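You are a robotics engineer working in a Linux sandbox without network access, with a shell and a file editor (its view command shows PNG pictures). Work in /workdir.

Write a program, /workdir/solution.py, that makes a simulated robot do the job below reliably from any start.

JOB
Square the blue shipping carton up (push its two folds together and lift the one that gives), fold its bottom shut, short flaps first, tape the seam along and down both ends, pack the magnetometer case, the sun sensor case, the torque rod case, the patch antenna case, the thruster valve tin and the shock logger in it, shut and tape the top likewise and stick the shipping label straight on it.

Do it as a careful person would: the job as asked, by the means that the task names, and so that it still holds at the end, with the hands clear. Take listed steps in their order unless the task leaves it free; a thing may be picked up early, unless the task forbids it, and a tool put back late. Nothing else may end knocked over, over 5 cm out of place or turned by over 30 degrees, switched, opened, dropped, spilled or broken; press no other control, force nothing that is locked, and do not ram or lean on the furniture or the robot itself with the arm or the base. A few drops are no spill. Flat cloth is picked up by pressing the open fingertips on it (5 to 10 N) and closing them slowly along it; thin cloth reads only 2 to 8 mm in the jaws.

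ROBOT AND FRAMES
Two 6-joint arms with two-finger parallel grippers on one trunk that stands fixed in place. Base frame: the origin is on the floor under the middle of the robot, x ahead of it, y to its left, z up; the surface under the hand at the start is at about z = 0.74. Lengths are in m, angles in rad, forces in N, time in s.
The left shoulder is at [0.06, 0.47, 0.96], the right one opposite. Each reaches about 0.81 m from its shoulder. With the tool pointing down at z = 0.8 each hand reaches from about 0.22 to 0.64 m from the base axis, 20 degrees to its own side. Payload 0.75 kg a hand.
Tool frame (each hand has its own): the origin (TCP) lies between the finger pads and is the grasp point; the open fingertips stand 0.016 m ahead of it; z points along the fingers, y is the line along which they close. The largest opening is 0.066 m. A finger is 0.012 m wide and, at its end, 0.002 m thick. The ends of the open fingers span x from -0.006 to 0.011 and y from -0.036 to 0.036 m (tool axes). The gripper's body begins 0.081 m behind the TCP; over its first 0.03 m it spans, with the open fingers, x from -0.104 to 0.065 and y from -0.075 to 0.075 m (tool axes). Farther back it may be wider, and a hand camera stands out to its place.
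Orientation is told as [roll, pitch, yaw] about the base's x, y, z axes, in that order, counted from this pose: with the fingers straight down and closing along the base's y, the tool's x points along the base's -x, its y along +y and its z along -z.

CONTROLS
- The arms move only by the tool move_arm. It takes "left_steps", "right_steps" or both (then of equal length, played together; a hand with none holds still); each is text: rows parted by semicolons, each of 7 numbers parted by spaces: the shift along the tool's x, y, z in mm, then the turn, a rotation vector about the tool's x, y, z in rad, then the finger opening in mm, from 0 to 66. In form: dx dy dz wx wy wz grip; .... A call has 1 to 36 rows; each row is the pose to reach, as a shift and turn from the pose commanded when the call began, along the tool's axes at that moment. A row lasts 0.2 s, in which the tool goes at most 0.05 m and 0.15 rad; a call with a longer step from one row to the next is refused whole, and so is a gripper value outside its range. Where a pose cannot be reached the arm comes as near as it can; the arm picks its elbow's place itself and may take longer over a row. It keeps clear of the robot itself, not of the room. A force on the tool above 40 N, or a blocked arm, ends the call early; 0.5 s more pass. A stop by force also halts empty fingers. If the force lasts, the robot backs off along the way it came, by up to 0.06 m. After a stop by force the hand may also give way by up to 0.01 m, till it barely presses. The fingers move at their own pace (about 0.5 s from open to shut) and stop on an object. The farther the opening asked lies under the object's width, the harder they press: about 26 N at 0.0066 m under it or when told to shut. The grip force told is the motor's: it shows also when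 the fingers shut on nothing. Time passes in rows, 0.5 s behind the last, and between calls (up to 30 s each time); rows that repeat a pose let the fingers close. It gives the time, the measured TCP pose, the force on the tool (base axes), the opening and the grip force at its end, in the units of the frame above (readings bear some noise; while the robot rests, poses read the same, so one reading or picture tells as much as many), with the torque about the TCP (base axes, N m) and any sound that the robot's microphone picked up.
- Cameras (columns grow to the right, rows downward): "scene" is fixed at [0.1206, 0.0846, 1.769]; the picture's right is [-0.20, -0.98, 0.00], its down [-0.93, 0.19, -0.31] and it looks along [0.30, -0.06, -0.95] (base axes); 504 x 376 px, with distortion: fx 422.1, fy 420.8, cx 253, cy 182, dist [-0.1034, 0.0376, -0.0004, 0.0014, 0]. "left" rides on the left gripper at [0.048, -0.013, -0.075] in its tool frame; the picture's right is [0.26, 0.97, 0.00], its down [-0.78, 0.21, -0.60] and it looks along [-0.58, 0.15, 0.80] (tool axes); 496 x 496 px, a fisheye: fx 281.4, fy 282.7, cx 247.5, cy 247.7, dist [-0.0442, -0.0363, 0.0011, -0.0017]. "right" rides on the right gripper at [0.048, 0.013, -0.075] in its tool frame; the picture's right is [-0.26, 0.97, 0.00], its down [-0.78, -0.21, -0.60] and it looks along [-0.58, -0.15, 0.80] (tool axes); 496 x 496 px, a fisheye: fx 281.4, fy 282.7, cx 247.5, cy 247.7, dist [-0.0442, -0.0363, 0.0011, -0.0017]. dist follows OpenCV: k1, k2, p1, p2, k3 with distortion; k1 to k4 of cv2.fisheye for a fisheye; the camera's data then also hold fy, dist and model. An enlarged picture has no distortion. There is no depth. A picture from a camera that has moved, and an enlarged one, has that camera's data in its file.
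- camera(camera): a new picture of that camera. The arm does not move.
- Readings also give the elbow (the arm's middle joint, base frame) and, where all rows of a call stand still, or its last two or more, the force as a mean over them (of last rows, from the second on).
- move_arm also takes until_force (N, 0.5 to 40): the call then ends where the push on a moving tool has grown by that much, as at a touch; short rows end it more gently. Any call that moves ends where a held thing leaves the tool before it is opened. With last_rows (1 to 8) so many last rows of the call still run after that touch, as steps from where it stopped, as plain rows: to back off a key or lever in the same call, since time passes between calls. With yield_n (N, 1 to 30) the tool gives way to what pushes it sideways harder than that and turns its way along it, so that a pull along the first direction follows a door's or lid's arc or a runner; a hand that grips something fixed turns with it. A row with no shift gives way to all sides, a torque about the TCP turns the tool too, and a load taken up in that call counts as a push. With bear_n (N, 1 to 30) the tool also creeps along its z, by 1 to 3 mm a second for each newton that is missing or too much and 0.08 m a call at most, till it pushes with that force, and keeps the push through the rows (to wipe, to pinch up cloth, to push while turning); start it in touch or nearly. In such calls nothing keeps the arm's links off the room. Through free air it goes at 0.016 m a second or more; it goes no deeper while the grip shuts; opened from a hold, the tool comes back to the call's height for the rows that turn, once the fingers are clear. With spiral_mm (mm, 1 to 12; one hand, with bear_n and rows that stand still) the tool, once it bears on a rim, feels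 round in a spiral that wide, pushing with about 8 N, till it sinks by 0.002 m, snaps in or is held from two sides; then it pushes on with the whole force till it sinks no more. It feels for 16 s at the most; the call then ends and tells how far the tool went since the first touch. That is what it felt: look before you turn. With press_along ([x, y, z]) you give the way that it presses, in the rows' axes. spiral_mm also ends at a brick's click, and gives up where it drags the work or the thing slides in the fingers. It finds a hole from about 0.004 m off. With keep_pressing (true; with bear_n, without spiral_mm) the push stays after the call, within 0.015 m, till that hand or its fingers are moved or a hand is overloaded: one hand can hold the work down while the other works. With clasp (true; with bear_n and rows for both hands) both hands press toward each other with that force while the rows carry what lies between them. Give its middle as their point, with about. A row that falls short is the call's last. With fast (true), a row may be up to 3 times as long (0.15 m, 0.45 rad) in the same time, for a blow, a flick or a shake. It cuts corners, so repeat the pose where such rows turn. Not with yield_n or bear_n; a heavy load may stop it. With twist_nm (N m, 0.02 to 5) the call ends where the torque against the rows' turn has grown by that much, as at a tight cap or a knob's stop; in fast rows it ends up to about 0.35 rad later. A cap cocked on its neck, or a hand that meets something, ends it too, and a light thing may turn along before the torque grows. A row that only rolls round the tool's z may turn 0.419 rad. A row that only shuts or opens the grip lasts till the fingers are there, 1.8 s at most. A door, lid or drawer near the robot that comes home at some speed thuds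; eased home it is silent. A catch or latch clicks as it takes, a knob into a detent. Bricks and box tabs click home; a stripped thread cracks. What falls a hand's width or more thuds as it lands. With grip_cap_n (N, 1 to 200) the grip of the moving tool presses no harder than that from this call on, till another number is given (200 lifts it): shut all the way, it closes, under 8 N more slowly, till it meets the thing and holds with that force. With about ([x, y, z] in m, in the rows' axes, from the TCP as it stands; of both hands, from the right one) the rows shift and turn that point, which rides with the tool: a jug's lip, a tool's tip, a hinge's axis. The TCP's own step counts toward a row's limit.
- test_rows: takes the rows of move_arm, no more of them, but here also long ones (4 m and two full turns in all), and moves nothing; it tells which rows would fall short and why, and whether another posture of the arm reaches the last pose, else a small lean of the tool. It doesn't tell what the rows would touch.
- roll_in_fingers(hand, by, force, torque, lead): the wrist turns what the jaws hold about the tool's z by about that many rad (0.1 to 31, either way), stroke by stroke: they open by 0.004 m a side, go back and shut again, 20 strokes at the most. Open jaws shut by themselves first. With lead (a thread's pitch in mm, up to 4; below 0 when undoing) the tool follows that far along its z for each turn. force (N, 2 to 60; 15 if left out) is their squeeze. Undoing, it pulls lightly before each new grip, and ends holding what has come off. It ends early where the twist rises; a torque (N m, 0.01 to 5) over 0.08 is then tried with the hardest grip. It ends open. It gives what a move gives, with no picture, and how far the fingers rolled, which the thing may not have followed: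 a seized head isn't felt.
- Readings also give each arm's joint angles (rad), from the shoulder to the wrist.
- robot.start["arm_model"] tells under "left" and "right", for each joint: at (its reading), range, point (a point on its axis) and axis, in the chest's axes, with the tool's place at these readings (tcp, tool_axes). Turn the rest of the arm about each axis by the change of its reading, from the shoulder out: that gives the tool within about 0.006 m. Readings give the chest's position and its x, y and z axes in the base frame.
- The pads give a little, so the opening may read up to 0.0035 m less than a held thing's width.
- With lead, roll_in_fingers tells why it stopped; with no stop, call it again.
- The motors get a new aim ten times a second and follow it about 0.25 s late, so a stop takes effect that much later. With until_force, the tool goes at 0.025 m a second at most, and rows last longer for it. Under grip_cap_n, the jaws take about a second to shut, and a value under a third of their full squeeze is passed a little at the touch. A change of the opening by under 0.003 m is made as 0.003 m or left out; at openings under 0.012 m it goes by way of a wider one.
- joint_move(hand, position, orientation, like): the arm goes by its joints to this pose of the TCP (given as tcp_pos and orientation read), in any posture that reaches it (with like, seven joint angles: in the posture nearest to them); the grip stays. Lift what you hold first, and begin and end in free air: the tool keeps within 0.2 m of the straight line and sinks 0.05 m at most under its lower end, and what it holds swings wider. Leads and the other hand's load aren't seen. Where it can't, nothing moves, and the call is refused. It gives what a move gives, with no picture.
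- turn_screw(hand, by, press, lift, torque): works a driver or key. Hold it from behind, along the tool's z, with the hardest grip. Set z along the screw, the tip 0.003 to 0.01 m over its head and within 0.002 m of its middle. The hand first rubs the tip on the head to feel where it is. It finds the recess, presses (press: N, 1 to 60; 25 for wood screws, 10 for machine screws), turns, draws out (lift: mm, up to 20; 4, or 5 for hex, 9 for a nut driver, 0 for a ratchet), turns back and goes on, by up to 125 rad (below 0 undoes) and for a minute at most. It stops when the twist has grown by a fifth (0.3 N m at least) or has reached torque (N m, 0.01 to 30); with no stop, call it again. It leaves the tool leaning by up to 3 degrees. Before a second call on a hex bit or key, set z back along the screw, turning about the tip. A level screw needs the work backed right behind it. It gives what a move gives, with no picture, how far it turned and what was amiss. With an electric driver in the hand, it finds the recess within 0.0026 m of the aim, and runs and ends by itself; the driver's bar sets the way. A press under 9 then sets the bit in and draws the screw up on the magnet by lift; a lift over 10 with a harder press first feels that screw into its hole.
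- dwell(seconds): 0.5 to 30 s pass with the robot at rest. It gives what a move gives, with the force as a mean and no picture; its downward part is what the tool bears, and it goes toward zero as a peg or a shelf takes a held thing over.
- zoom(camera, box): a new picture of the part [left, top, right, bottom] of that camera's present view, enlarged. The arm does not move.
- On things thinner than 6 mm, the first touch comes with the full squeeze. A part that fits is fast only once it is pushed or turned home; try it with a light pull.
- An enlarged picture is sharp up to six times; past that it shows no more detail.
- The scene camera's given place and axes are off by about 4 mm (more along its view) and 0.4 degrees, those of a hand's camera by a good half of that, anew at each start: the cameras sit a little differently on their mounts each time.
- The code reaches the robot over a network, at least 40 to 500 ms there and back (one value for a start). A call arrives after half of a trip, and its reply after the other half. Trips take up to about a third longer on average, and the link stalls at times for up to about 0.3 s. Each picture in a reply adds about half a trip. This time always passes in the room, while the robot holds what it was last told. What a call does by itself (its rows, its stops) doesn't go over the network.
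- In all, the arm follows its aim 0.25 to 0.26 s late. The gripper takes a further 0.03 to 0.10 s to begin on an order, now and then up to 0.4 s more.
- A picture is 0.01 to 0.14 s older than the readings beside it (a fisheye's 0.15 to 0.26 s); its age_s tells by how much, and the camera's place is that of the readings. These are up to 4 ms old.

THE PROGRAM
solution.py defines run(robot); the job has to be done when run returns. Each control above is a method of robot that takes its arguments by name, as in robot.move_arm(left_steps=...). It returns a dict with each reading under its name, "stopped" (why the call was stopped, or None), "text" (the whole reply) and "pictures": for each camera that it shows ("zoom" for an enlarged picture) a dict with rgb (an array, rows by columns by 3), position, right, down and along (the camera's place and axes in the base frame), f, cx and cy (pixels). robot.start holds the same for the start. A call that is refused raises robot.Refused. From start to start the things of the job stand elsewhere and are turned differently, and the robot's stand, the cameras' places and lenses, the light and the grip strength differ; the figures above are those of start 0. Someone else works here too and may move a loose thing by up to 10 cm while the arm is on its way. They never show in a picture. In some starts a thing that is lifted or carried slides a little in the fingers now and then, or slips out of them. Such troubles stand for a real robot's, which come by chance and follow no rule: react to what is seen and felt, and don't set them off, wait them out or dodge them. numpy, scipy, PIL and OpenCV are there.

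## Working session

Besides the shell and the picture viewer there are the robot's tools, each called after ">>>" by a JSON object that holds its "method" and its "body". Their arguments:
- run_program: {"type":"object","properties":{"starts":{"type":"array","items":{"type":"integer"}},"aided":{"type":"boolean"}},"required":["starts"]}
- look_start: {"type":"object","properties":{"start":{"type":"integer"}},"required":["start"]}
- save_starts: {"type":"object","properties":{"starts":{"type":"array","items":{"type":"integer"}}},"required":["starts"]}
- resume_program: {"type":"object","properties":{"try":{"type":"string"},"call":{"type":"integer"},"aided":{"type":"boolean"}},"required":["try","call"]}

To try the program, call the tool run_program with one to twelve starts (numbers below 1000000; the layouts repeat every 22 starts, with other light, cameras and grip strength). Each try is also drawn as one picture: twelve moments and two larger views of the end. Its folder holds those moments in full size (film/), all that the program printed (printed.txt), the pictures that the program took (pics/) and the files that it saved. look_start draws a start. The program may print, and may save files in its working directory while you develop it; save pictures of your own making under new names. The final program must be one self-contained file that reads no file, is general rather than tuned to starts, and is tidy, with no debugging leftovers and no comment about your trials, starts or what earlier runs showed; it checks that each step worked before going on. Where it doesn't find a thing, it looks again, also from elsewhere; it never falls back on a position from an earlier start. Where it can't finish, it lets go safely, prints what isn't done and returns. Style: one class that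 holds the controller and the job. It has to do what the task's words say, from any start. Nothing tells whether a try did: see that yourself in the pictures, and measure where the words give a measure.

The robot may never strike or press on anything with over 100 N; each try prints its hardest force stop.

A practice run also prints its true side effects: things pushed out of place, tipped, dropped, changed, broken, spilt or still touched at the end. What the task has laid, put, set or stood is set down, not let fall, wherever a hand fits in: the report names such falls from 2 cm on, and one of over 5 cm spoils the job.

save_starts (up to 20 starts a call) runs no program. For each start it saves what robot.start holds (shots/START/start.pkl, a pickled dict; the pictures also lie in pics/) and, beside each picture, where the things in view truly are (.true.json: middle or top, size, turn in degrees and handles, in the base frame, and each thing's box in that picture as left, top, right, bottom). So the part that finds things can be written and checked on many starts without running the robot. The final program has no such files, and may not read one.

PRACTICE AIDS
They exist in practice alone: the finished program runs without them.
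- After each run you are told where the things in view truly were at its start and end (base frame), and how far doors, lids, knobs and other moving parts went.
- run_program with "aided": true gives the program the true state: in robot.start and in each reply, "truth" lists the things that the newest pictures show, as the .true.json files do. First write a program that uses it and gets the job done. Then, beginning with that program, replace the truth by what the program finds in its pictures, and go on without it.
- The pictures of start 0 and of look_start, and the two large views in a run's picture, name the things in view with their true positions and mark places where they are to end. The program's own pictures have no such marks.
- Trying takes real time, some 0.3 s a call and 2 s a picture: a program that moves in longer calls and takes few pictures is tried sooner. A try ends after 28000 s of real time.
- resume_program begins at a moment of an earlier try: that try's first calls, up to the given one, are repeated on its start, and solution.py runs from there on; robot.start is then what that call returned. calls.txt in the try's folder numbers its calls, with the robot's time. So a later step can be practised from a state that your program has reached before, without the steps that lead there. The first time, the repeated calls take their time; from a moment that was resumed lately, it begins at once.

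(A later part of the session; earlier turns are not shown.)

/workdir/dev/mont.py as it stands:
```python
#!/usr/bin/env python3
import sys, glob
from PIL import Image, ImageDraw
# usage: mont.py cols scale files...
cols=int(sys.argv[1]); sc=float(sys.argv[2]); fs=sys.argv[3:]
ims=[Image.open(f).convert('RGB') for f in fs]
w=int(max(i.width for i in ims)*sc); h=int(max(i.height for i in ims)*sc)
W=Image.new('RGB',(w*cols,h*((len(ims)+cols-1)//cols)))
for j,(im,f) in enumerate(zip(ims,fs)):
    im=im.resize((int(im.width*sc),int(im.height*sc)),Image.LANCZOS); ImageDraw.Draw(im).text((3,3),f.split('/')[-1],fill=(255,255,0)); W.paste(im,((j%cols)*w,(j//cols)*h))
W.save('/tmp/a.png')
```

```bash
cd /workdir/src; cat 55_carry.py
```

```text
    # ------------------------------------------------------------ moving the carton

    def hull(self):
        """The box round the square carton with its upper flaps straight, in its own frame."""
        points = corners(carton_boxes(SQUARE, np.zeros(4), self.lower_flaps)).reshape(-1, 3)
        return box((points.min(0) + points.max(0)) / 2, np.ptp(points, axis=0))

    def resting(self, T, lift=0.0):
        """A pose of the carton, raised or lowered until its lowest point is so high over the table."""
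        return shifted(T, UP * (TABLE + lift - corners(placed(T, self.hull()))[..., 2].min()))

    def spots(self, places, *rolls):
        """The carton's poses at places (x, y, yaw), with x counted from as near to the robot as the table allows."""
        near = max(self.edge + 0.085, 0.35)
        return [self.resting(upright((near + x, y, 0), rad(yaw)) @ rolled(roll))
                for x, y, yaw in places for roll in rolls or [0]]

    def rated(self, spots, then=lambda T, most: most):
        """The spots that are clear of other things, each with how easy then(T, most) finds the next steps there."""
        others = balls_round(self.surroundings(CARTON, "table", "platform"))
        rooms = [(T, min(0.9, clearance(others, placed(T, self.hull())) / 0.025)) for T in spots]
        return [(T, then(T, room)) for T, room in rooms if room > 0]

    def see_carton(self, *flaps):
        """Measure where the squared carton is; its upper flaps are as they were, or at one of these sets of angles."""
        T = self.resting(self.where(CARTON))
        self.see_guesses([(T, (90, *angles)) for angles in flaps or [self.flaps()]])

    def upper_side(self, T):
        """Which side of the taped carton is seen to be up near a pose: -1 its bottom, 0 a printed wall, 1 its open top.

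        Its outline is much the same in all three cases.
        """
        middle = upright((*placed(T, self.hull())[0, 0, :2], TABLE + 0.18), azimuth(T[:3, 0]))
        top = apply(middle, level_grid((-0.09, -0.066), (0.09, 0.066), 0.003, 0))
        view = self.view(SCENE, top, 0.15)
        tape, letters = [sample(likeness(name, view), project(view, top)).mean() for name in (TAPE, LABEL)]
        return -1 if tape > 0.15 else 0 if letters > 0.03 else 1

    def clasps(self, side, *poses):
        """Ways to lay the fingers' ends, which alone hold by friction, on a short wall: high up at all these poses."""
        middle = sum(T[2, :3] * (0.875 - T[2, 3]) for T in poses).clip((0, -0.045, -0.03), (0, 0.045, 0.03))
        return [facing(middle + (side * (LENGTH / 2 + CARD), 0, 0), (-side, 0, 0), y=(0, sign, 0)) @ pitched(pitch)
                for pitch in (8, 0, -8) for sign in (1, -1)]

    def ease_of_clasping(self, T, most=0.9):
        return self.ease_of(*[(self.clasps(side, T), lambda H, hand=hand: {hand: [backed(T @ H, 0.035), T @ H]}, CLASP)
                              for hand, side in SIDES], most=most)

    def stand_up(self, *then):
        """Lift the carton by its short walls and roll it, a quarter at a time, till the flaps to be folded point up."""
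        for _ in range(8):
            T = self.where(CARTON)
            if T[2, 2] > 0.5:
                return
            self.look_round()
            upside_down, hard_to_clasp = T[2, 2] < -0.5, self.ease_of_clasping(T) < 0.4
            if hard_to_clasp and upside_down:
                self.slide_shut()
            elif hard_to_clasp:
                self.slide_lying()
            else:
                spots = (self.rated(self.spots(ACROSS, 90, -90), self.ease_of_clasping) if upside_down
                         else self.rated(self.spots(ACROSS), *then))
                self.carry(spots, self.clasps, CLASP, CLASP, lift=0.04, squeeze=10)
        raise Failed("the carton doesn't get turned over")

    def slide(self, spots, *how):
        """Slide the carton to the best of some rated spots, or half of the way if the hands can't follow it there."""
        return self.carry(spots + [(blend(self.where(CARTON), T, 0.5), 0.7 * ease) for T, ease in spots], *how)

    def slide_lying(self):
        """Nudge the carton on its side to where both hands can clasp it."""
        def grasps(side, start, _):
            up = start[2, :3]
            tip, way = vec(side * (LENGTH / 2 + CARD + 0.005), 0, 0) + up * 0.03, -side * vec(1, 0, 0)
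            hands = [facing(tip, way * math.sin(rad(tilt)) - up * math.cos(rad(tilt)), y=(0, 0, sign))
                     for tilt in (55, 42, 68, 30) for sign in (1, -1)]
            return [turned(H, way * swivel, tip) for swivel in (0, 0.6, -0.6) for H in hands]

        T = self.where(CARTON)
        off = wrap(SQUARE - azimuth(T[:3, 0]))
        spots = [shifted(turned(T, UP * off * share, T[:3, 3]), heading(SQUARE - off + off * share / 2) * by)
                 for by in (0, 0.04, -0.04, 0.08, -0.08, 0.12, -0.12) for share in (1, 0.5, 0)]
        self.slide(self.rated(spots, self.ease_of_clasping), grasps, CLASP, CLASP)

    def slide_shut(self):
        """Slide the carton, taped side up, to where both hands can clasp it; each goes astride a corner."""
        def grasps(side, *_):
            out = side * unit((1, 1, 0))
            tip = side * vec(LENGTH / 2 + CARD, WIDTH / 2 + CARD, 0) + out * (0.005 - CLASP / 2) - UP * 0.02
            return [facing(tip, UP * math.cos(rad(tilt)) - out * math.sin(rad(tilt)), y=np.cross(UP, out) * sign)
                    for tilt in (55, 40) for sign in (-1, 1)]

        self.slide(self.rated(self.spots(ACROSS, 180), self.ease_of_clasping), grasps, CLASP, CLASP)

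    def slide_open(self, places, ease):
        """Slide the carton by its two standing long flaps to the one of some places where it is easiest to go on."""
        def grasps(side, *_):
            over_short_flap = ((0.08, 40), (0.09, 60)) if self.flaps()[1::2].min() > 76 else ()
            across, height = -side * (WIDTH + CARD) / 2, HINGE[0] + FLAP - 0.035
            return [pointing(vec(side * along, across, height), vec(-side, 0, 0), tilt, y=(0, sign, 0))
                    for along, tilt in ((0.06, 20), (0.06, 0), *over_short_flap, (0, 0)) for sign in (1, -1)]

        self.look_round()
        spots = self.rated(self.spots(places), ease)
        for _ in range(4):
            if 0.6 * self.slide(spots, grasps, 0.04, 0, 0.003) < ease(self.where(CARTON)):
                return
        raise Failed("the carton doesn't get to where it is needed")

    def carry(self, spots, grasps, wide, narrow, lift=0.0, squeeze=0):
        """Take the carton in both hands to the best of some rated spots. Gives that one's rating.

        grasps(side, start, goal) gives a hand's choices; the fingers come at a wide opening and hold at a narrow one.
        """
        others = balls_round(self.surroundings(CARTON, "table", "platform"))
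        way = {}

        def course(goal):
            start = self.resting(self.where(CARTON))
            between = [self.resting(blend(start, goal, t), lift) for t in np.linspace(0, 1, 9)]
            return [start, *between, self.resting(goal, min(lift, 0.006)), goal]

        def path(grasp, steps):
            poses = [T @ grasp for T in steps[:1] + steps[1:-2:2] + steps[-1:]]
            return [backed(poses[0], back), *poses, backed(poses[-1], back)]

        def plan():
            best = 0
            for goal, rating in spots:
                if rating <= 1.1 * best:
                    continue
                steps, tried = course(goal), {}
                ease = min(rating, *[0.2 + clearance(others, placed(T, self.hull())) / 0.02 for T in steps[3:]])
                try:
                    for hand, side in SIDES:
                        tried[hand] = self.easiest("hold the carton", grasps(side, steps[0], goal),
                                                   lambda grasp: {hand: path(grasp, steps)}, CARTON,
                                                   opening=wide, least=1.1 * best, most=ease)
                        ease = self.ease
                except Failed:
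                    continue
                best = ease
                way.update(tried, goal=goal, rating=rating)
            if not best:
                raise Failed("there is no way to move the carton")
            return {hand: (way[hand][1][hand], wide) for hand in HANDS}

        def holding(poses):
            return {hand: [self.pressing(hand, T @ way[hand][0], -side * squeeze * T[:3, 0]) for T in poses]
                    for hand, side in SIDES}

        def beside(T, *gaps):
            return {hand: [backed(T @ way[hand][0], gap) for gap in gaps] for hand in HANDS}

        back = 0.035 if narrow else 0.06
        self.approach(CARTON, plan)
        steps = course(way["goal"])
        self.move(beside(steps[0], 0.008), 0.06)
        self.move(holding(steps[:1]), 0.025)
        self.set_grip(dict.fromkeys(HANDS, narrow))
        if self.move(holding(steps[1:-1]), 0.08):
            self.move(holding(steps[-1:]), 0.02, rest=1)
        else:
            self.move({hand: shifted(self.aim(hand), -UP * lift) for hand in HANDS}, 0.03)
        self.set_grip(dict.fromkeys(HANDS, wide))
        self.move({hand: [backed(self.at(hand), gap) for gap in (0.003, back)] for hand in HANDS}, 0.05)
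        self.expect(CARTON, steps[-1])
        self.park(*HANDS)
        between = [blend(steps[0], steps[-1], t) for t in (0.7, 0.3)]
        poses = steps[-1], steps[0], *[resting_on(T, end) for T in between for end in (steps[-1], steps[0])]
        if squeeze and self.lower_flaps:
            up = self.upper_side(steps[-1])
            poses = [T for T in poses if round(T[2, 2]) == up] or poses
        self.see_guesses([(T, (90, *self.flaps())) for T in poses])
        return way["rating"]
```

```bash
cd /workdir; grep -n "torque" runs/133_start138/log.txt | head -20 | cut -c1-160; ls runs/133_start138 | grep -i torque | head -20; cat src/40_seeing.py
```

```text
9:  [39] fit torque left 0.21 [0.477 0.335 0.754] 174.4  [-0.   0.1  0.1  0.8  0.6  0.9]
10:  [50] fit torque left 0.87 [0.542 0.348 0.754] 6.3  [-0.1  0.3  0.2  0.5  0.8  0.1]
66:  [197] fit torque scene 0.00 [0.522 0.32  0.754] 10.1  
67:  [198] fit torque scene 0.00 [0.522 0.32  0.754] 10.1  
68:  [211] fit torque left 0.22 [0.439 0.299 0.754] -174.8  [ 2.3  0.3 -0.6 -6.2  1.1 -1.8]
69:  [213] fit torque left 0.22 [0.487 0.267 0.754] 95.4  [ 2.3  0.3 -0.6 -6.2  1.1 -1.8]
70:  [218] fit torque left 0.70 [0.551 0.317 0.754] 9.9  [ 2.3  0.2 -0.7 -6.   1.2 -1.7]
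93:  easiest take the torque rod case ['T', 0.028, 0] {'l': (1.0, [-0.3, 0.7, 1.3, 0.0, 1.2, -0.5])}
131:  [270] fit torque scene 0.00 [0.549 0.316 0.754] 9.9  
132:  [271] fit torque scene 0.00 [0.549 0.316 0.754] 9.9  
133:  [281] fit torque left 0.36 [0.534 0.292 0.754] 10.3  [ 2.5  0.3 -0.9 -6.4  1.7 -1.6]
134:  [283] fit torque left 0.30 [0.468 0.302 0.754] 11.8  [ 2.4  0.2 -0.9 -6.4  1.6 -1.6]
135:  [288] fit torque left 0.21 [0.438 0.299 0.754] -174.4  [ 2.5  0.3 -0.9 -6.3  1.7 -1.6]
136:  [293] fit torque left 0.46 [0.569 0.32  0.754] 10.1  [ 2.5  0.2 -0.9 -6.3  1.7 -1.6]
137:  [298] fit torque left 0.26 [0.547 0.337 0.754] 10.4  [ 2.5  0.3 -0.9 -6.4  1.7 -1.6]
138:  [300] fit torque left 0.22 [0.476 0.339 0.754] 99.6  [ 2.5  0.3 -0.9 -6.4  1.7 -1.6]
139:  [305] fit torque left 0.18 [0.519 0.289 0.754] 159.9  [ 2.4  0.2 -0.9 -6.4  1.7 -1.6]
140:  [307] fit torque left 0.23 [0.441 0.295 0.754] 12.2  [ 2.5  0.3 -0.9 -6.4  1.7 -1.6]
141:  [312] fit torque left 0.23 [0.577 0.301 0.754] 10.6  [ 2.4  0.3 -0.9 -6.4  1.7 -1.6]
142:  [326] fit torque scene 0.32 [ 0.527 -0.397  0.754] 179.4  
f0039_torque.png
f0050_torque.png
f0197_torque.png
f0198_torque.png
f0211_torque.png
f0213_torque.png
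f0218_torque.png
f0270_torque.png
f0271_torque.png
f0281_torque.png
f0283_torque.png
f0288_torque.png
f0293_torque.png
f0298_torque.png
f0300_torque.png
f0305_torque.png
f0307_torque.png
f0312_torque.png
f0326_torque.png
f0327_torque.png

    # ------------------------------------------------------------ seeing

    def forget(self, key, spread=None, value=0):
        """Begin anew with one part of the estimate."""
        part = PART[key]
        self.state[part] = value
        self.doubt[part], self.doubt[:, part] = 0, 0
        self.doubt[part, part] = np.diag(np.square(SPREADS[key] if spread is None else spread))

    def expect(self, name, T, shift=0.03, turn=0.3):
        """Take a thing to lie at about this pose, unsure only of its place and its turn on the level."""
        self.base[name] = T
        self.forget(name, vec(shift, shift, 5 * EXACT, EXACT, EXACT, EXACT if name == TIN else turn))

    def where(self, name, state=None):
        """A thing's pose, as the estimate has it."""
        change, T = (self.state if state is None else state)[PART[name]], self.base[name]
        return shifted(turned(T, change[3:], T[:3, 3]), change[:3])

    def boxes(self, name, state=None, seen=False):
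        """A thing's boxes, or those of them whose outline is looked for."""
        T = self.where(name, state)
        if name != CARTON:
            return placed(T, (OUTLINES if seen else SHAPES)[name])
        shear, *upper = (self.state if state is None else state)[PART[FOLDS]]
        boxes = placed(T, carton_boxes(shear, upper, self.lower_flaps))
        boxes[:, 0, 2] += TABLE - corners(boxes)[..., 2].min() + T[2, 3] - self.base[name][2, 3]
        return boxes

    def touches_table(self, hand):
        """Correct the estimate by the hand's lower fingertip lying on the table, unless it is too far off for that."""
        T, points, axes = chain(hand, self.read_joints(hand) + self.offsets(hand))
        tip = min(apply(T, np.outer((-1, 1), (0, self.gap(hand) / 2 + 0.002, 0))), key=lambda p: p[2])
        if abs(TABLE - tip[2]) < 0.005:
            slope = np.zeros(len(self.state))
            slope[PART["zero", hand]] = slope[PART["play", hand]] = np.cross(axes, tip - points)[:, 2]
            gain = self.doubt @ slope / (slope @ self.doubt @ slope + 0.0003 ** 2)
            self.state += gain * (TABLE - tip[2])
            self.doubt -= np.outer(gain, slope @ self.doubt)

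    def true_camera(self, view, state):
        """The pose that the camera of a view truly had, and how the estimate shifts and turns that."""
        camera, T, frame = view["camera"], view["told"], view["told"][:3, :3]
        effect = np.zeros((6, len(state)))
        if camera != SCENE:
            q = view["joints"] + state[PART["zero", camera]] + state[PART["play", camera]]
            hand, points, axes = chain(camera, q)
            T = hand @ inverse(forward(camera, view["joints"])) @ T
            frame = T[:3, :3]
            by_joints = np.c_[np.cross(axes, T[:3, 3] - points), axes].T
            effect[:, PART["zero", camera]] = effect[:, PART["play", camera]] = by_joints
        effect[:, PART["mount", camera]] = np.kron(np.eye(2), frame)
        mount = state[PART["mount", camera]]
        return T @ pose(mount[:3], rot(mount[3:])), effect

    def view(self, camera, points=None, margin=0.03):
        """An enlarged picture that takes in these points, or all there is to see."""
        lens = self.lenses[camera]
        size = np.array(lens["rgb"].shape[1::-1])
        low, high = np.zeros(2), size - 1.0
        if camera != SCENE:
            self.call("dwell", seconds=0.5)
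        if points is not None:
            T = camera_pose(lens) if camera == SCENE else self.at(camera) @ self.mounts[camera]
            p = apply(inverse(T), np.reshape(points, (-1, 3)))
            pixels = lens_pixels(lens, (p[:, None] + CORNERS * (margin, margin, 0)).reshape(-1, 3))
            middle, half = (pixels.min(0) + pixels.max(0)) / 2, np.maximum(np.ptp(pixels, axis=0) / 2, size / 14)
            low, high = np.clip(middle - half, 0, size - 41), np.clip(middle + half, 40, size - 1)
        picture = self.call("zoom", camera=camera, box=[int(v) for v in (*low, *high)])["pictures"]["zoom"]
        view = dict(camera=camera, rgb=picture["rgb"], told=camera_pose(picture), f=picture["f"],
                    centre=vec(picture["cx"], picture["cy"]), joints=camera in HANDS and self.read_joints(camera))
        view["pose"] = self.true_camera(view, self.state)[0]
        body = {hand: arm_balls(hand, self.read_joints(hand) + self.offsets(hand), self.gap(hand), *self.held[hand])
                for hand in HANDS}
        if camera != SCENE:
            body[camera] = body[camera][:2 * len(FINGER)]
        balls = np.vstack(list(body.values()))
        cubes = np.concatenate([balls[:, None, :3], view["pose"][:3, :3].T * balls[:, 3, None, None]], axis=1)
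        view["hidden"] = silhouette(view, cubes)
        return view

    def fit(self, name, view, reach, shown=0.35):
        """Lay a thing's outline, of which at least some share has to be shown, on a view.

        Gives the share of it that fits, the estimate and that one's doubt.
        """
        free = np.r_[PART[name], PART[FOLDS]] if name == CARTON else np.r_[PART[name]]
        view, state, like = dict(view), self.state.copy(), likeness(name, view)
        if name in ITEMS or (name, view["camera"]) == (GUN, SCENE):
            before_it = self.boxes(CARTON)[slice(None) if view["camera"] == SCENE else UPPER_FLAPS]
            view["hidden"] = view["hidden"] | silhouette(view, grown(before_it, 0.003))
        known = np.linalg.inv(self.doubt)
        for reach in np.geomspace(max(reach, 0.004), 0.003, 3 + int(reach ** 0.5 * 25)):
            view["pose"], effect = self.true_camera(view, state)
            boxes = self.boxes(name, state, True)
            edge, share, normals = rim(view, boxes)
            if len(edge) < 12:
                return 0, self.state, self.doubt
            points = rim_points(boxes, edge, share)
            local = apply(inverse(view["pose"]), points)
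            pixel = local[:, 2] / view["f"]
            miss, in_sight = find_edges(view, like, project(view, points), normals, np.maximum(reach / pixel, 3))
            found, miss = np.isfinite(miss), np.nan_to_num(miss) * pixel
            across = np.c_[normals, -(normals * local[:, :2]).sum(1) / local[:, 2]] @ view["pose"][:3, :3].T
            slope = -np.c_[across, np.cross(points - view["pose"][:3, 3], across)] @ effect
            for i in free[np.diag(self.doubt)[free] > 2 * EXACT ** 2]:
                nudged = self.boxes(name, state + 1e-5 * (np.arange(len(state)) == i), True)
                slope[:, i] = ((rim_points(nudged, edge, share) - points) * across).sum(1) / 1e-5
            noise, step = np.hypot(0.0015, pixel) + (reach - 0.003) / 2, np.zeros(len(state))
            for _ in range(4):
                weight = found / noise ** 2 / (1 + ((miss - slope @ step) / np.maximum(reach / 3, pixel)) ** 2)
                sureness = known + slope.T * weight @ slope
                step = np.linalg.solve(sureness, slope.T @ (weight * miss) + known @ (self.state - state))
            state += step
        fits = found & (np.abs(miss - slope @ step) < 0.0015 + pixel)
        return fits.sum() / max(in_sight.sum(), shown * len(edge)), state, np.linalg.inv(sureness)

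    def see(self, name, camera=SCENE, reach=0.03, shown=0.35):
        """Look at a thing that is about where it is taken to be. Tells whether it was seen there."""
        view = self.view(camera, corners(self.boxes(name)), reach + 0.01)
        share, state, doubt = self.fit(name, view, reach, shown)
        if share >= ENOUGH:
            self.state, self.doubt = state, doubt
        return share >= ENOUGH

    def looks_like(self, name, points, camera=SCENE, margin=0.03):
        """How much each of some points looks like a thing, from 0 to 1, in a new picture."""
        view = self.view(camera, points, margin)
        return sample(likeness(name, view), project(view, points))

    def gaze(self, hand, point, distance, lean, roll):
        """Joint angles at which the hand's camera has a point ahead of the fingers; lean is outward and sideways."""
        out = unit((point - SHOULDER[hand]) * (1, 1, 0))
        along = unit(out * math.tan(lean[0]) + np.cross(UP, out) * math.tan(lean[1]) - UP)
        T = facing(point - along * distance, along, x=-rot(UP * roll) @ out)
        return solve(hand, T @ pose((-0.03, 0, 0)))

    def look_from_above(self, hand, point, distance, lean=(0.2, 0), roll=0.0):
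        """Bring the hand's camera over a point, leaning outward as far as the reach needs. Tells whether it could."""
        gap = self.room(hand)
        for further, more in itertools.product((0, 0.06, 0.12), (0, 0.2, 0.4, 0.6)):
            q = self.gaze(hand, point, distance + further, (lean[0] + more, lean[1]), roll)
            if q is not None and gap(q) > 0.04:
                self.travel(hand, q)
                return True
        return False

    def scan(self, camera, area, side=0.55):
        """Views of an area of the table, given by two corners, tile by tile."""
        counts = np.ceil(np.ptp(area, axis=0) / side).astype(int)
        size = np.ptp(area, axis=0) / counts
        tiles = [area[0] + size * index + np.outer((0, 1), size) for index in np.ndindex(*counts)]
        return [(self.view(camera, corners(box((*tile.mean(0), TABLE + 0.04), (*size, 0.08))), 0.05), tile)
                for tile in tiles]

    def seek(self, name, scan):
        """Try the places in a scan that look most like a thing. Tells whether it is at one of them."""
        before = self.state.copy(), self.doubt.copy(), self.base[name]
        turns = np.radians({CARTON: np.arange(-48, 49, 3), GUN: np.arange(0, 360, 4), LABEL: np.arange(-60, 61, 5),
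                            BOARD: np.arange(-30, 31, 2), TIN: [0]}.get(name, np.arange(0, 180, 10)))
        self.loosen(name)
        camera, places = scan[0][0]["camera"], []
        for T in ways_to_lie(name) if name in self.fallen else [self.where(name)]:
            self.expect(name, T)
            for view, tile in scan:
                found = likely_places(view, likeness(name, view), self.boxes(name, seen=True), T[:3, 3], tile, turns)
                places += [(score, pose((x, y, T[2, 3]), rot(UP * turn) @ T[:3, :3])) for score, x, y, turn in found
                           if x > self.edge]
        for _, T in sorted(places, key=lambda place: -place[0])[:4]:
            self.expect(name, T, 0.015, 0.15)
            reach = 0.015 if camera in HANDS else 0.012 if name in (CARTON, GUN) else 0.008
            if self.see(name, camera, reach, shown=0.35 if name == CARTON else 0.8):
                self.fallen.discard(name)
                return True
        self.state, self.doubt, self.base[name] = before
        return False

    def find(self, name, area, scan=None):
        """Search an area for a thing: with the scene camera, with the arms out of its way, and from the hands."""
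        if self.seek(name, scan or self.scan(SCENE, area)):
            return
        free = [hand for hand in HANDS if not self.held[hand] and np.linalg.norm(self.lag(hand)) < 0.015]
        self.park(*free)
        if self.seek(name, self.scan(SCENE, area, 0.35)):
            return
        points = level_grid(np.maximum(area[0], (self.edge, -1)) + 0.03, area[1], 0.12, TABLE).reshape(-1, 3)
        for point in sorted(points, key=lambda point: math.dist(point[:2], np.mean(area, 0))):
            for hand in sorted(free, key=lambda hand: math.dist(SHOULDER[hand], point))[:1]:
                self.park(*[other for other in free if other != hand])
                if self.look_from_above(hand, point, 0.3) and self.seek(name, self.scan(hand, around(point, 0.1))):
                    return
        self.park(*free)
        if not self.seek(name, self.scan(SCENE, WORKTOP)):
            raise Failed(f"the {name} is nowhere to be seen")

    def behind_carton(self, name):
        """Tells whether the carton is in the way of the scene camera's view of a thing on the table."""
        middle = self.where(name)[:3, 3]
        sight = beads((middle, camera_pose(self.lenses[SCENE])[:3, 3], 0.015))
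        return name in (*ITEMS, GUN) and clearance(sight, self.boxes(CARTON)) < 0

    def check_place(self, name, surely=False):
        """Make sure of where a thing is, which someone may have moved. Tells whether it is where it was.

        Unless it has to be sure, a thing behind the carton is left to be looked at by the hand that takes it.
        """
        T = self.where(name)
        self.loosen(name, 0.005, 0.05)
        if name in self.fallen or not (self.see(name, SCENE, 0.012) or self.behind_carton(name) and not surely):
            self.find(name, around(T[:3, 3], 0.15))
        return not self.has_moved(name, T)

    def expect_carton(self, T, folds, spread=STANDING):
        """Guess at the carton's pose and its folds' angles. Flaps that have never been folded stand quite straight."""
        straight = np.r_[False, np.abs(folds[1:]) < 15]
        self.expect(CARTON, T, 0.02, 0.1)
        self.forget(FOLDS, np.where(straight, 0.02, spread), np.where(straight, 0, np.radians(folds)))

    def see_guesses(self, guesses, spread=STANDING):
        """Find the carton by the best of some guesses at its pose and at the angles of its shear and upper flaps."""
        view, fits = self.view(SCENE, [T[:3, 3] for T, _ in guesses], 0.24), []
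        for search in (False, True):
            for T, folds in guesses:
                self.expect_carton(T, folds, spread)
                if search:
                    self.seek(CARTON, [(view, around(T[:3, 3], 0.15))])
                fits.append((*self.fit(CARTON, view, 0.01 if search else 0.025), self.base[CARTON]))
                if fits[-1][0] > 0.78:
                    break
            share, self.state, self.doubt, self.base[CARTON] = max(fits, key=lambda fit: fit[0])
            if share > 0.7:
                return
        self.check_place(CARTON)

    def look_round(self):
        """Make sure of where the loose things lie."""
        names = [name for name in (*ITEMS, GUN) if name in self.base]
        view = self.view(SCENE, [self.where(name)[:3, 3] for name in names], 0.1)
        for name in names:
            self.loosen(name, 0.003, 0.03)
            if self.fit(name, view, 0.008)[0] < ENOUGH:
                self.check_place(name)

    def loosen(self, name, shift=0.03, turn=0.3):
        """Allow that a thing has shifted and turned on the level."""
        T = self.where(name)
        self.expect(name, pose((*T[:2, 3], self.base[name][2, 3]), T[:3, :3]), shift, turn)

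    def survey(self):
        """Find all that the job needs, and what stands round it."""
        self.park(*sorted(HANDS, key=lambda hand: abs(self.at(hand)[1, 3]), reverse=True))
        whole = self.view(SCENE, corners(box((0.5, 0, TABLE), (0.75, 1, 0))))
        self.edge = table_edge(whole)
        self.forget(FOLDS, [0.003] + [EXACT] * 4, (rad(2), 0, 0, 0, 0))
        self.expect(CARTON, facing((0.4, 0, TABLE), (-1, 0, 0), x=(0, 1, 0)))
        middle = np.array(((0.25, -0.35), (0.65, 0.2)))
        self.find(CARTON, middle, [(whole, middle)])
        for names, area in ((ITEMS, ((0.22, -0.25), (0.74, 0.6))), ((GUN, LABEL), ((0.32, -0.68), (0.82, -0.2)))):
            scan = self.scan(SCENE, area)
            for name in names:
                self.expect(name, pose((*np.mean(area, 0), TABLE + HEIGHTS[name])))
                self.find(name, area, scan)
        self.fixtures["feeder"] = placed(self.where(LABEL), FEEDER)
        behind = np.array(((0.55, -0.35), (0.9, 0.35)))
        self.expect(BOARD, pose((*behind.mean(0), TABLE + HEIGHTS[BOARD])))
        if not (self.seek(BOARD, [(whole, behind)]) or self.seek(BOARD, self.scan(SCENE, behind))):
            del self.base[BOARD]

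    def calibrate(self):
        """Learn where the joints' zero points truly are from each hand's views of the flat carton."""
        for hand, side in SIDES:
            seen = 0
            for along, distance, lean, roll in ((0.05, 0.26, (0.3, 0), 0.9), (0.12, 0.17, (0.1, 0.5), -0.3),
                                                (0, 0.18, (0.7, 0), 0), (0.08, 0.2, (0.2, -0.5), 1.3)):
                point = apply(self.where(CARTON), (along * side, 0, 0))
                if self.look_from_above(hand, point, distance, (lean[0], lean[1] * side), roll * side):
                    seen += (self.see(CARTON, hand, 0.035)
                             or not self.check_place(CARTON) and self.see(CARTON, hand, 0.035))
            self.park(hand)
            if not seen:
                raise Failed(f"the {hand} hand's camera doesn't show the carton")

    def approach(self, name, plan):
        """Bring hands near a thing, as plan() gives their joint angles and openings, and see that it is still there."""
        for _ in range(4):
            goals = plan()
            for hand, (q, opening) in goals.items():
                self.travel(hand, q, opening)
            before = self.where(name)
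            self.loosen(name, 0.004, 0.03)
            seen = [self.see(name, hand, 0.01) for hand in goals]
            if (any(seen) or self.see(name, SCENE, 0.01)) and not self.has_moved(name, before):
                return
            self.park(*goals)
            self.check_place(name, surely=True)
        raise Failed(f"the {name} isn't where it was seen")

    def has_moved(self, name, before, by=0.014):
        return name in self.fallen or np.dot(apart(before, self.where(name)), (1, 0.05)) > by
```

```bash
cd /workdir; cat src/10_sight.py; sed -n 1,58p src/05_shapes.py
```

```text
# ---------------------------------------------------------------- pictures
# A view is an enlarged picture, which has no distortion: rgb, the camera's pose, its focal length and its centre.

def camera_pose(picture):
    return pose(picture["position"], np.column_stack([picture[axis] for axis in ("right", "down", "along")]))


def project(view, points):
    """The pixels at which a view shows some points."""
    p = apply(inverse(view["pose"]), points)
    return view["centre"] + view["f"] * p[..., :2] / np.maximum(p[..., 2:], 0.004)


def on_level(view, pixels, z):
    """The points at a height that a view shows at some pixels."""
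    rays = np.c_[(np.reshape(pixels, (-1, 2)) - view["centre"]) / view["f"], np.ones(np.size(pixels) // 2)]
    rays, eye = rays @ view["pose"][:3, :3].T, view["pose"][:3, 3]
    return eye + rays * (z - eye[2]) / rays[:, 2:]


def lens_pixels(lens, p):
    """Where points, given in a camera's own axes, lie in its plain picture."""
    off = np.linalg.norm(p[:, :2], axis=1, keepdims=True) + 1e-9
    r = np.minimum(np.arctan2(off, p[:, 2:]), 1.1)
    if lens.get("model") != "fisheye":
        r = np.tan(r)
    k1, k2 = lens.get("dist", (0, 0))[:2]
    return vec(lens["cx"], lens["cy"]) + lens["f"] * p[:, :2] / off * r * (1 + k1 * r ** 2 + k2 * r ** 4)


def sample(image, pixels):
    at = np.asarray(pixels, np.float32).reshape(-1, pixels.shape[-2], 2)
    values = cv2.remap(image, at, None, cv2.INTER_LINEAR, borderMode=cv2.BORDER_REPLICATE)
    return values.reshape(pixels.shape[:-1] + image.shape[2:])


def filled(shape, outlines):
    """A mask in which the convex hull of each set of pixels is filled."""
    mask = np.zeros(shape, np.uint8)
    for outline in np.clip(outlines, -8000, 8000):
        cv2.fillConvexPoly(mask, cv2.convexHull(np.round(outline * 8).astype(np.int32)), 255, shift=3)
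    return mask


def silhouette(view, boxes):
    points = corners(boxes)
    ahead = (apply(inverse(view["pose"]), points)[..., 2] > 0.01).sum(1) >= 4
    return filled(view["rgb"].shape[:2], project(view, points[ahead]))


def rim(view, boxes, count=140):
    """Points on the outline of boxes: their edges, their shares along these, and their normals in the picture."""
    mask = silhouette(view, boxes)
    contours = cv2.findContours(mask, cv2.RETR_LIST, cv2.CHAIN_APPROX_NONE)[0]
    pixels = np.vstack([c[:, 0] for c in contours] + [np.zeros((2, 2))])
    pixels = pixels[::1 + len(pixels) // count]
    ends = corners(boxes)[:, EDGES].reshape(-1, 2, 3)
    a, b = project(view, ends).transpose(1, 0, 2)
    share = np.clip(((pixels[:, None] - a) * (b - a)).sum(2) / (((b - a) ** 2).sum(1) + 1e-9), 0, 1)
    miss = np.linalg.norm(a + share[..., None] * (b - a) - pixels[:, None], axis=2)
    edge = miss.argmin(1)
    share = share[np.arange(len(edge)), edge]
    normal = unit((b - a)[edge, ::-1] * (1, -1) + 1e-9)
    across = sample(mask, pixels[:, None] + normal[:, None] * vec(-5, -2.5, 2.5, 5)[:, None]) > 127
    good = (across[:, :2] != across[:, 2:][:, ::-1]).all(1) & (across[:, 0] == across[:, 1]) & (miss.min(1) < 1.5)
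    near, far = np.maximum(apply(inverse(view["pose"]), ends[edge])[..., 2].T, 0.004)
    share = share * near / (share * near + (1 - share) * far)
    return edge[good], share[good, None], (normal * np.where(across[:, :1], 1, -1))[good]


def rim_points(boxes, edge, share):
    ends = corners(boxes)[:, EDGES].reshape(-1, 2, 3)[edge]
    return ends[:, 0] * (1 - share) + ends[:, 1] * share


def find_edges(view, likeness, pixels, normals, reach):
    """How far along its normal each pixel is from where the likeness ends (or nan), and whether it is in sight."""
    step = np.maximum(reach / 10, 1)
    t = np.arange(-14, 15)
    at = pixels[:, None] + normals[:, None] * (step[:, None] * t)[..., None]
    like, colour = sample(likeness, at), sample(view["rgb"].astype(np.float32), at)
    hidden = (sample(view["hidden"], at) > 0) | (at < 1).any(2) | (at > np.subtract(likeness.shape[::-1], 2)).any(2)
    k, rows = np.arange(4, len(t) - 4), np.arange(len(pixels))
    blind = hidden[:, k - 3] | hidden[:, k] | hidden[:, k + 3]
    drop = np.where(blind, 0, sum(like[:, k - j] - like[:, k + j] for j in (1, 2, 3)) / 3)
    best = (drop - 0.25 * np.abs(t[k]) * (step / reach)[:, None]).argmax(1)
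    strip = colour[rows[:, None], k[best, None] + np.arange(-4, 5)]
    inner, outer = strip[:, :2].mean(1, keepdims=True), strip[:, -2:].mean(1, keepdims=True)
    cover = ((strip[:, 2:7] - outer) * (inner - outer)).sum(2) / (((inner - outer) ** 2).sum(2) + 1)
    offset = (t[k[best]] - 2.5 + np.clip(cover, 0, 1).sum(1)) * step
    return np.where(drop[rows, best] > 0.4, offset, np.nan), ~blind[:, len(k) // 2]


HUES = {CARTON: (210, 25), BOARD: (210, 25), GUN: (15, 30), TAPE: (30, 20), MAGNETOMETER: (137, 30),
        SUN_SENSOR: (48, 12), ROD: (260, 25), LOGGER: (23, 13)}  # each coloured thing's hue and its spread, in degrees


def circle(middle, radius):
    return middle + [radius * heading(turn) for turn in np.radians(np.arange(0, 360, 10))]


def tin_lids(view, image):
    """The middles of grey lids that bear the tin's white label, which shows more plainly than a lid's own edge."""
    z, light = TABLE + ITEMS[TIN][2], image.min(2)
    scale = view["f"] / math.dist(on_level(view, np.divide(light.shape[::-1], 2), z)[0], view["pose"][:3, 3])
    fine, close, wide = [np.ones((1 + 2 * round(size * scale / 2),) * 2, np.uint8) for size in (0.004, 0.012, 0.04)]
    ground = cv2.morphologyEx(cv2.morphologyEx(light, cv2.MORPH_CLOSE, fine), cv2.MORPH_OPEN, wide)
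    white = (light > 0.72 * cv2.dilate(light, close)) & (light > 1.35 * ground)
    for outline in cv2.findContours(np.uint8(white), cv2.RETR_LIST, cv2.CHAIN_APPROX_SIMPLE)[0]:
        middle, sides, _ = cv2.minAreaRect(np.float32(on_level(view, outline, z)[:, :2] * 1000))
        if np.allclose(sorted(sides), (24, 34), atol=4.5):
            middle = vec(*np.divide(middle, 1000), z)
            lid = sample(image, project(view, circle(middle, 0.022))) / np.percentile(sample(light, outline[:, 0]), 90)
            if 0.25 < np.median(lid.max(1)) < 0.58 and np.median(np.ptp(lid, axis=1)) < 0.2:
                yield middle


def likeness(name, view):
    """How much each pixel looks like a thing, from 0 to 1. Colours are taken relative to the light table."""
    image = cv2.GaussianBlur(view["rgb"].astype(np.float32), (0, 0), 0.7)
    plain = image[np.ptp(image, axis=2) < 0.25 * image.max(2)]
    if len(plain) > 1000:
        image = image * 160 / np.percentile(plain, 75, axis=0).astype(np.float32)
    hue, saturation, value = cv2.split(cv2.cvtColor(image / 160, cv2.COLOR_RGB2HSV))
    if name == TIN:
        grey = np.clip((0.75 - value) / 0.22, 0, 1) * np.clip((0.25 - saturation) / 0.1, 0, 1) * (value > 0.28)
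        for middle in tin_lids(view, image):
            lid, near = [filled(grey.shape, [project(view, circle(middle, radius))]) > 0 for radius in (0.024, 0.036)]
            grey[near] = lid[near]
        return grey
    if name == LABEL:
        return np.clip((image.min(2) / 160 - 0.4) / 0.45, 0, 1)
    saturation *= value / (value + 0.08)
    vivid, dark = np.clip((saturation - 0.15) / 0.2, 0, 1), np.clip((0.55 - value) / 0.25, 0, 1)
    own = dark * (value < 0.3) * (1 - vivid)
    if name != ANTENNA:
        own = vivid * np.clip((HUES[name][1] - np.abs(wrap(hue - HUES[name][0], 360))) / 5, 0, 1)
    if name in (*ITEMS, BOARD):
        band = 2 + int(0.005 * view["f"] / (view["pose"][2, 3] - TABLE))
        return np.maximum(vivid, dark) * (cv2.dilate(cv2.blur(own, (2, 2)), None, iterations=band) > 0.3)
    return np.maximum(own, dark * (1 - vivid)) if name == GUN else own


def around(point, reach):
    """The square area round a point, as two corners."""
    return np.array([point[:2] - reach, point[:2] + reach])


def level_grid(low, high, cell, z):
    x, y = np.meshgrid(*[np.arange(a, b, cell) for a, b in zip(low, high)])
    return np.stack([x, y, np.full_like(x, z)], axis=2)


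def likely_places(view, like, boxes, middle, area, turns):
    """The best few (score, x, y, turn) in an area at which boxes, turned about a middle, would match a view."""
    size = np.linalg.norm(corners(boxes) - middle, axis=2).max()
    cell = max(0.0015, size / 60)
    half = int(1.6 * size / cell) + 5
    grid = level_grid(area[0] - half * cell, area[1] + half * cell, cell, middle[2])
    pixels = project(view, grid)
    level = sample(like, pixels) * (sample(view["hidden"], pixels) == 0)
    ray = grid.mean((0, 1)) - view["pose"][:3, 3]
    scores = []
    for turn in turns:
        points = (corners(boxes) - middle) @ rot(UP * turn).T
        mask = filled((2 * half + 1,) * 2, (points - points[..., 2:] * ray / ray[2])[..., :2] / cell + half) // 255
        inner, outer = mask - cv2.erode(mask, None, iterations=3), cv2.dilate(mask, None, iterations=4) - mask
        scores.append(cv2.filter2D(level, -1, inner / inner.sum() - outer / outer.sum())[half:-half, half:-half])
    best, places = np.max(scores, axis=0), []
    while len(places) < 3 and best.max() > 0.12:
        row, column = np.unravel_index(best.argmax(), best.shape)
        turn = turns[np.argmax([score[row, column] for score in scores])]
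        places.append((best[row, column], *grid[row + half, column + half, :2], turn))
        cv2.circle(best, (int(column), int(row)), half // 2, 0, -1)
    return places


def table_edge(view):
    """The x of the table's near edge: the last place, going away from the robot, where the level grows much lighter."""
    grid = level_grid((0.12, -0.45), (0.4, 0.45), 0.002, TABLE)
    light = sample(view["rgb"].max(2).astype(np.float32), project(view, grid))
    rise = np.median(light[:, 5:] - light[:, :-5], axis=0) / np.median(light[:, -20:])
    return grid[0, 2 + np.flatnonzero(rise >= min(0.1, rise.max()))[-1], 0]


# What is estimated on the way: each arm's zero points and the play in its joints, each camera's shift and turn on
# its mount, each thing's shift and turn from where it was taken to be, and the carton's shear and upper flaps.
SCENE, FOLDS = "scene", "folds"
SPREADS = {FOLDS: np.ones(5), ("mount", SCENE): vec(0.003, 0.003, 0.006, 0.005, 0.005, 0.005),
           **{("mount", hand): vec(0.0015, 0.0015, 0.0015, 0.003, 0.003, 0.003) for hand in HANDS},
           **{("zero", hand): vec(0.015, 0.012, 0.012, 0.045, 0.04, 0.04) for hand in HANDS},
           **{("play", hand): vec(0.003, 0.003, 0.003, 0.005, 0.005, 0.005) for hand in HANDS},
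           **{name: np.ones(6) for name in (CARTON, *SHAPES)}}
PART = {key: slice(end - len(spread), end)
        for (key, spread), end in zip(SPREADS.items(), np.cumsum([len(s) for s in SPREADS.values()]))}
EXACT = 1e-4  # the spread of what is taken as known
ENOUGH = 0.55  # the share of its outline that has to fit for a thing to count as seen
LYING, STANDING = [0.15] + [0.02] * 4, [0.04] + [0.15] * 4  # how unsure a guess at the shear and the flaps is


# ---------------------------------------------------------------- shapes
# The robot is a set of balls (x, y, z, radius). A thing is a set of boxes, each its middle and three half edges.

CORNERS = np.array([(x, y, z) for x in (-1, 1) for y in (-1, 1) for z in (-1, 1)])
EDGES = np.array([(a, b) for a in range(8) for b in range(a) if a ^ b in (1, 2, 4)])


def beads(*capsules):
    """Balls strung closely along capsules that are given as (from, to, radius)."""
    return np.array([[*p, r] for a, b, r in capsules
                     for p in np.linspace(a, b, 1 + math.ceil(math.dist(a, b) / max(r, 0.012)))])


def box(middle, size):
    return np.array([[middle, *np.diag(size) / 2]], float)


def placed(T, boxes):
    return np.concatenate([apply(T, boxes[:, :1]), boxes[:, 1:] @ T[:3, :3].T], axis=1)


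def grown(boxes, by):
    return np.concatenate([boxes[:, :1], boxes[:, 1:] + unit(boxes[:, 1:]) * by], axis=1)


def drum(middle, radius, height, sides=24):
    """An upright cylinder, as boxes that cross in its axis."""
    slat = box((0, 0, 0), (2 * radius * math.cos(math.pi / sides / 2), 2 * math.pi * radius / sides, height))
    return np.vstack([placed(upright(middle, 2 * math.pi * k / sides), slat) for k in range(sides // 2)])


def corners(boxes):
    return boxes[:, :1] + CORNERS @ boxes[:, 1:]


def resting_on(T, like):
    """A pose at the place and the turn on the level of one pose, and at the height and the tilt of another."""
    turn = T[:3, :3] @ like[:3, :3].T
    yaw = math.atan2(turn[1, 0] - turn[0, 1], turn[0, 0] + turn[1, 1])
    return pose((*T[:2, 3], like[2, 3]), rot(UP * yaw) @ like[:3, :3])


def balls_round(boxes, radius=0.012):
    """Balls along the edges of boxes."""
    return beads(*[(a, b, radius) for a, b in corners(boxes)[:, EDGES].reshape(-1, 2, 3)]) * (1, 1, 1, 0.3)


def clearance(balls, boxes):
    """The least gap between some balls and some boxes."""
    half = np.linalg.norm(boxes[:, 1:], axis=2)
    axes = boxes[:, 1:] / half[..., None]
    local = (balls[:, :3] @ axes.reshape(-1, 3).T).reshape(len(balls), -1, 3) - (axes * boxes[:, :1]).sum(2)
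    return (np.linalg.norm(np.maximum(np.abs(local) - half, 0), axis=2) - balls[:, 3:]).min()


FINGER = beads(*[((0, 0.001, -0.006), (side * 0.013, 0.009, -0.045), 0.007) for side in (-1, 1)],
```

```bash
cd /workdir/runs/133_start138; python3 /workdir/dev/mont.py 4 0.7 f0039_torque.png f0050_torque.png f0197_torque.png f0218_torque.png f0270_torque.png f0281_torque.png f0293_torque.png f0298_torque.png; ls pics | head -20; sed -n 1,12p log.txt | cut -c1-150
```

```text
000_left.json
000_left.png
000_right.json
000_right.png
000_scene.json
000_scene.png
007_zoom.json
007_zoom.png
008_zoom.json
008_zoom.png
009_zoom.json
009_zoom.png
010_zoom.json
010_zoom.png
011_zoom.json
011_zoom.png
012_zoom.json
012_zoom.png
013_zoom.json
013_zoom.png
== go
== 0 find the things
  [6] fit carton scene 0.84 [ 0.427 -0.034  0.74 ] 95.2 [2. 0. 0. 0. 0.] 
  [9] fit magnetometer scene 0.84 [0.488 0.452 0.754] 10.4  
  [10] fit sun scene 0.21 [0.309 0.253 0.753] 51.2  
  [11] fit sun scene 0.38 [0.491 0.453 0.753] 11.3  
  [12] fit sun scene 0.27 [0.263 0.265 0.753] 76.3  
  [19] fit sun scene 0.55 [0.299 0.255 0.753] 78.2  
  [39] fit torque left 0.21 [0.477 0.335 0.754] 174.4  [-0.   0.1  0.1  0.8  0.6  0.9]
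  [50] fit torque left 0.87 [0.542 0.348 0.754] 6.3  [-0.1  0.3  0.2  0.5  0.8  0.1]
  [51] fit patch scene 1.00 [0.641 0.371 0.751] 21.6  
  [52] fit thruster scene 0.31 [0.604 0.397 0.756] 0.0  
```

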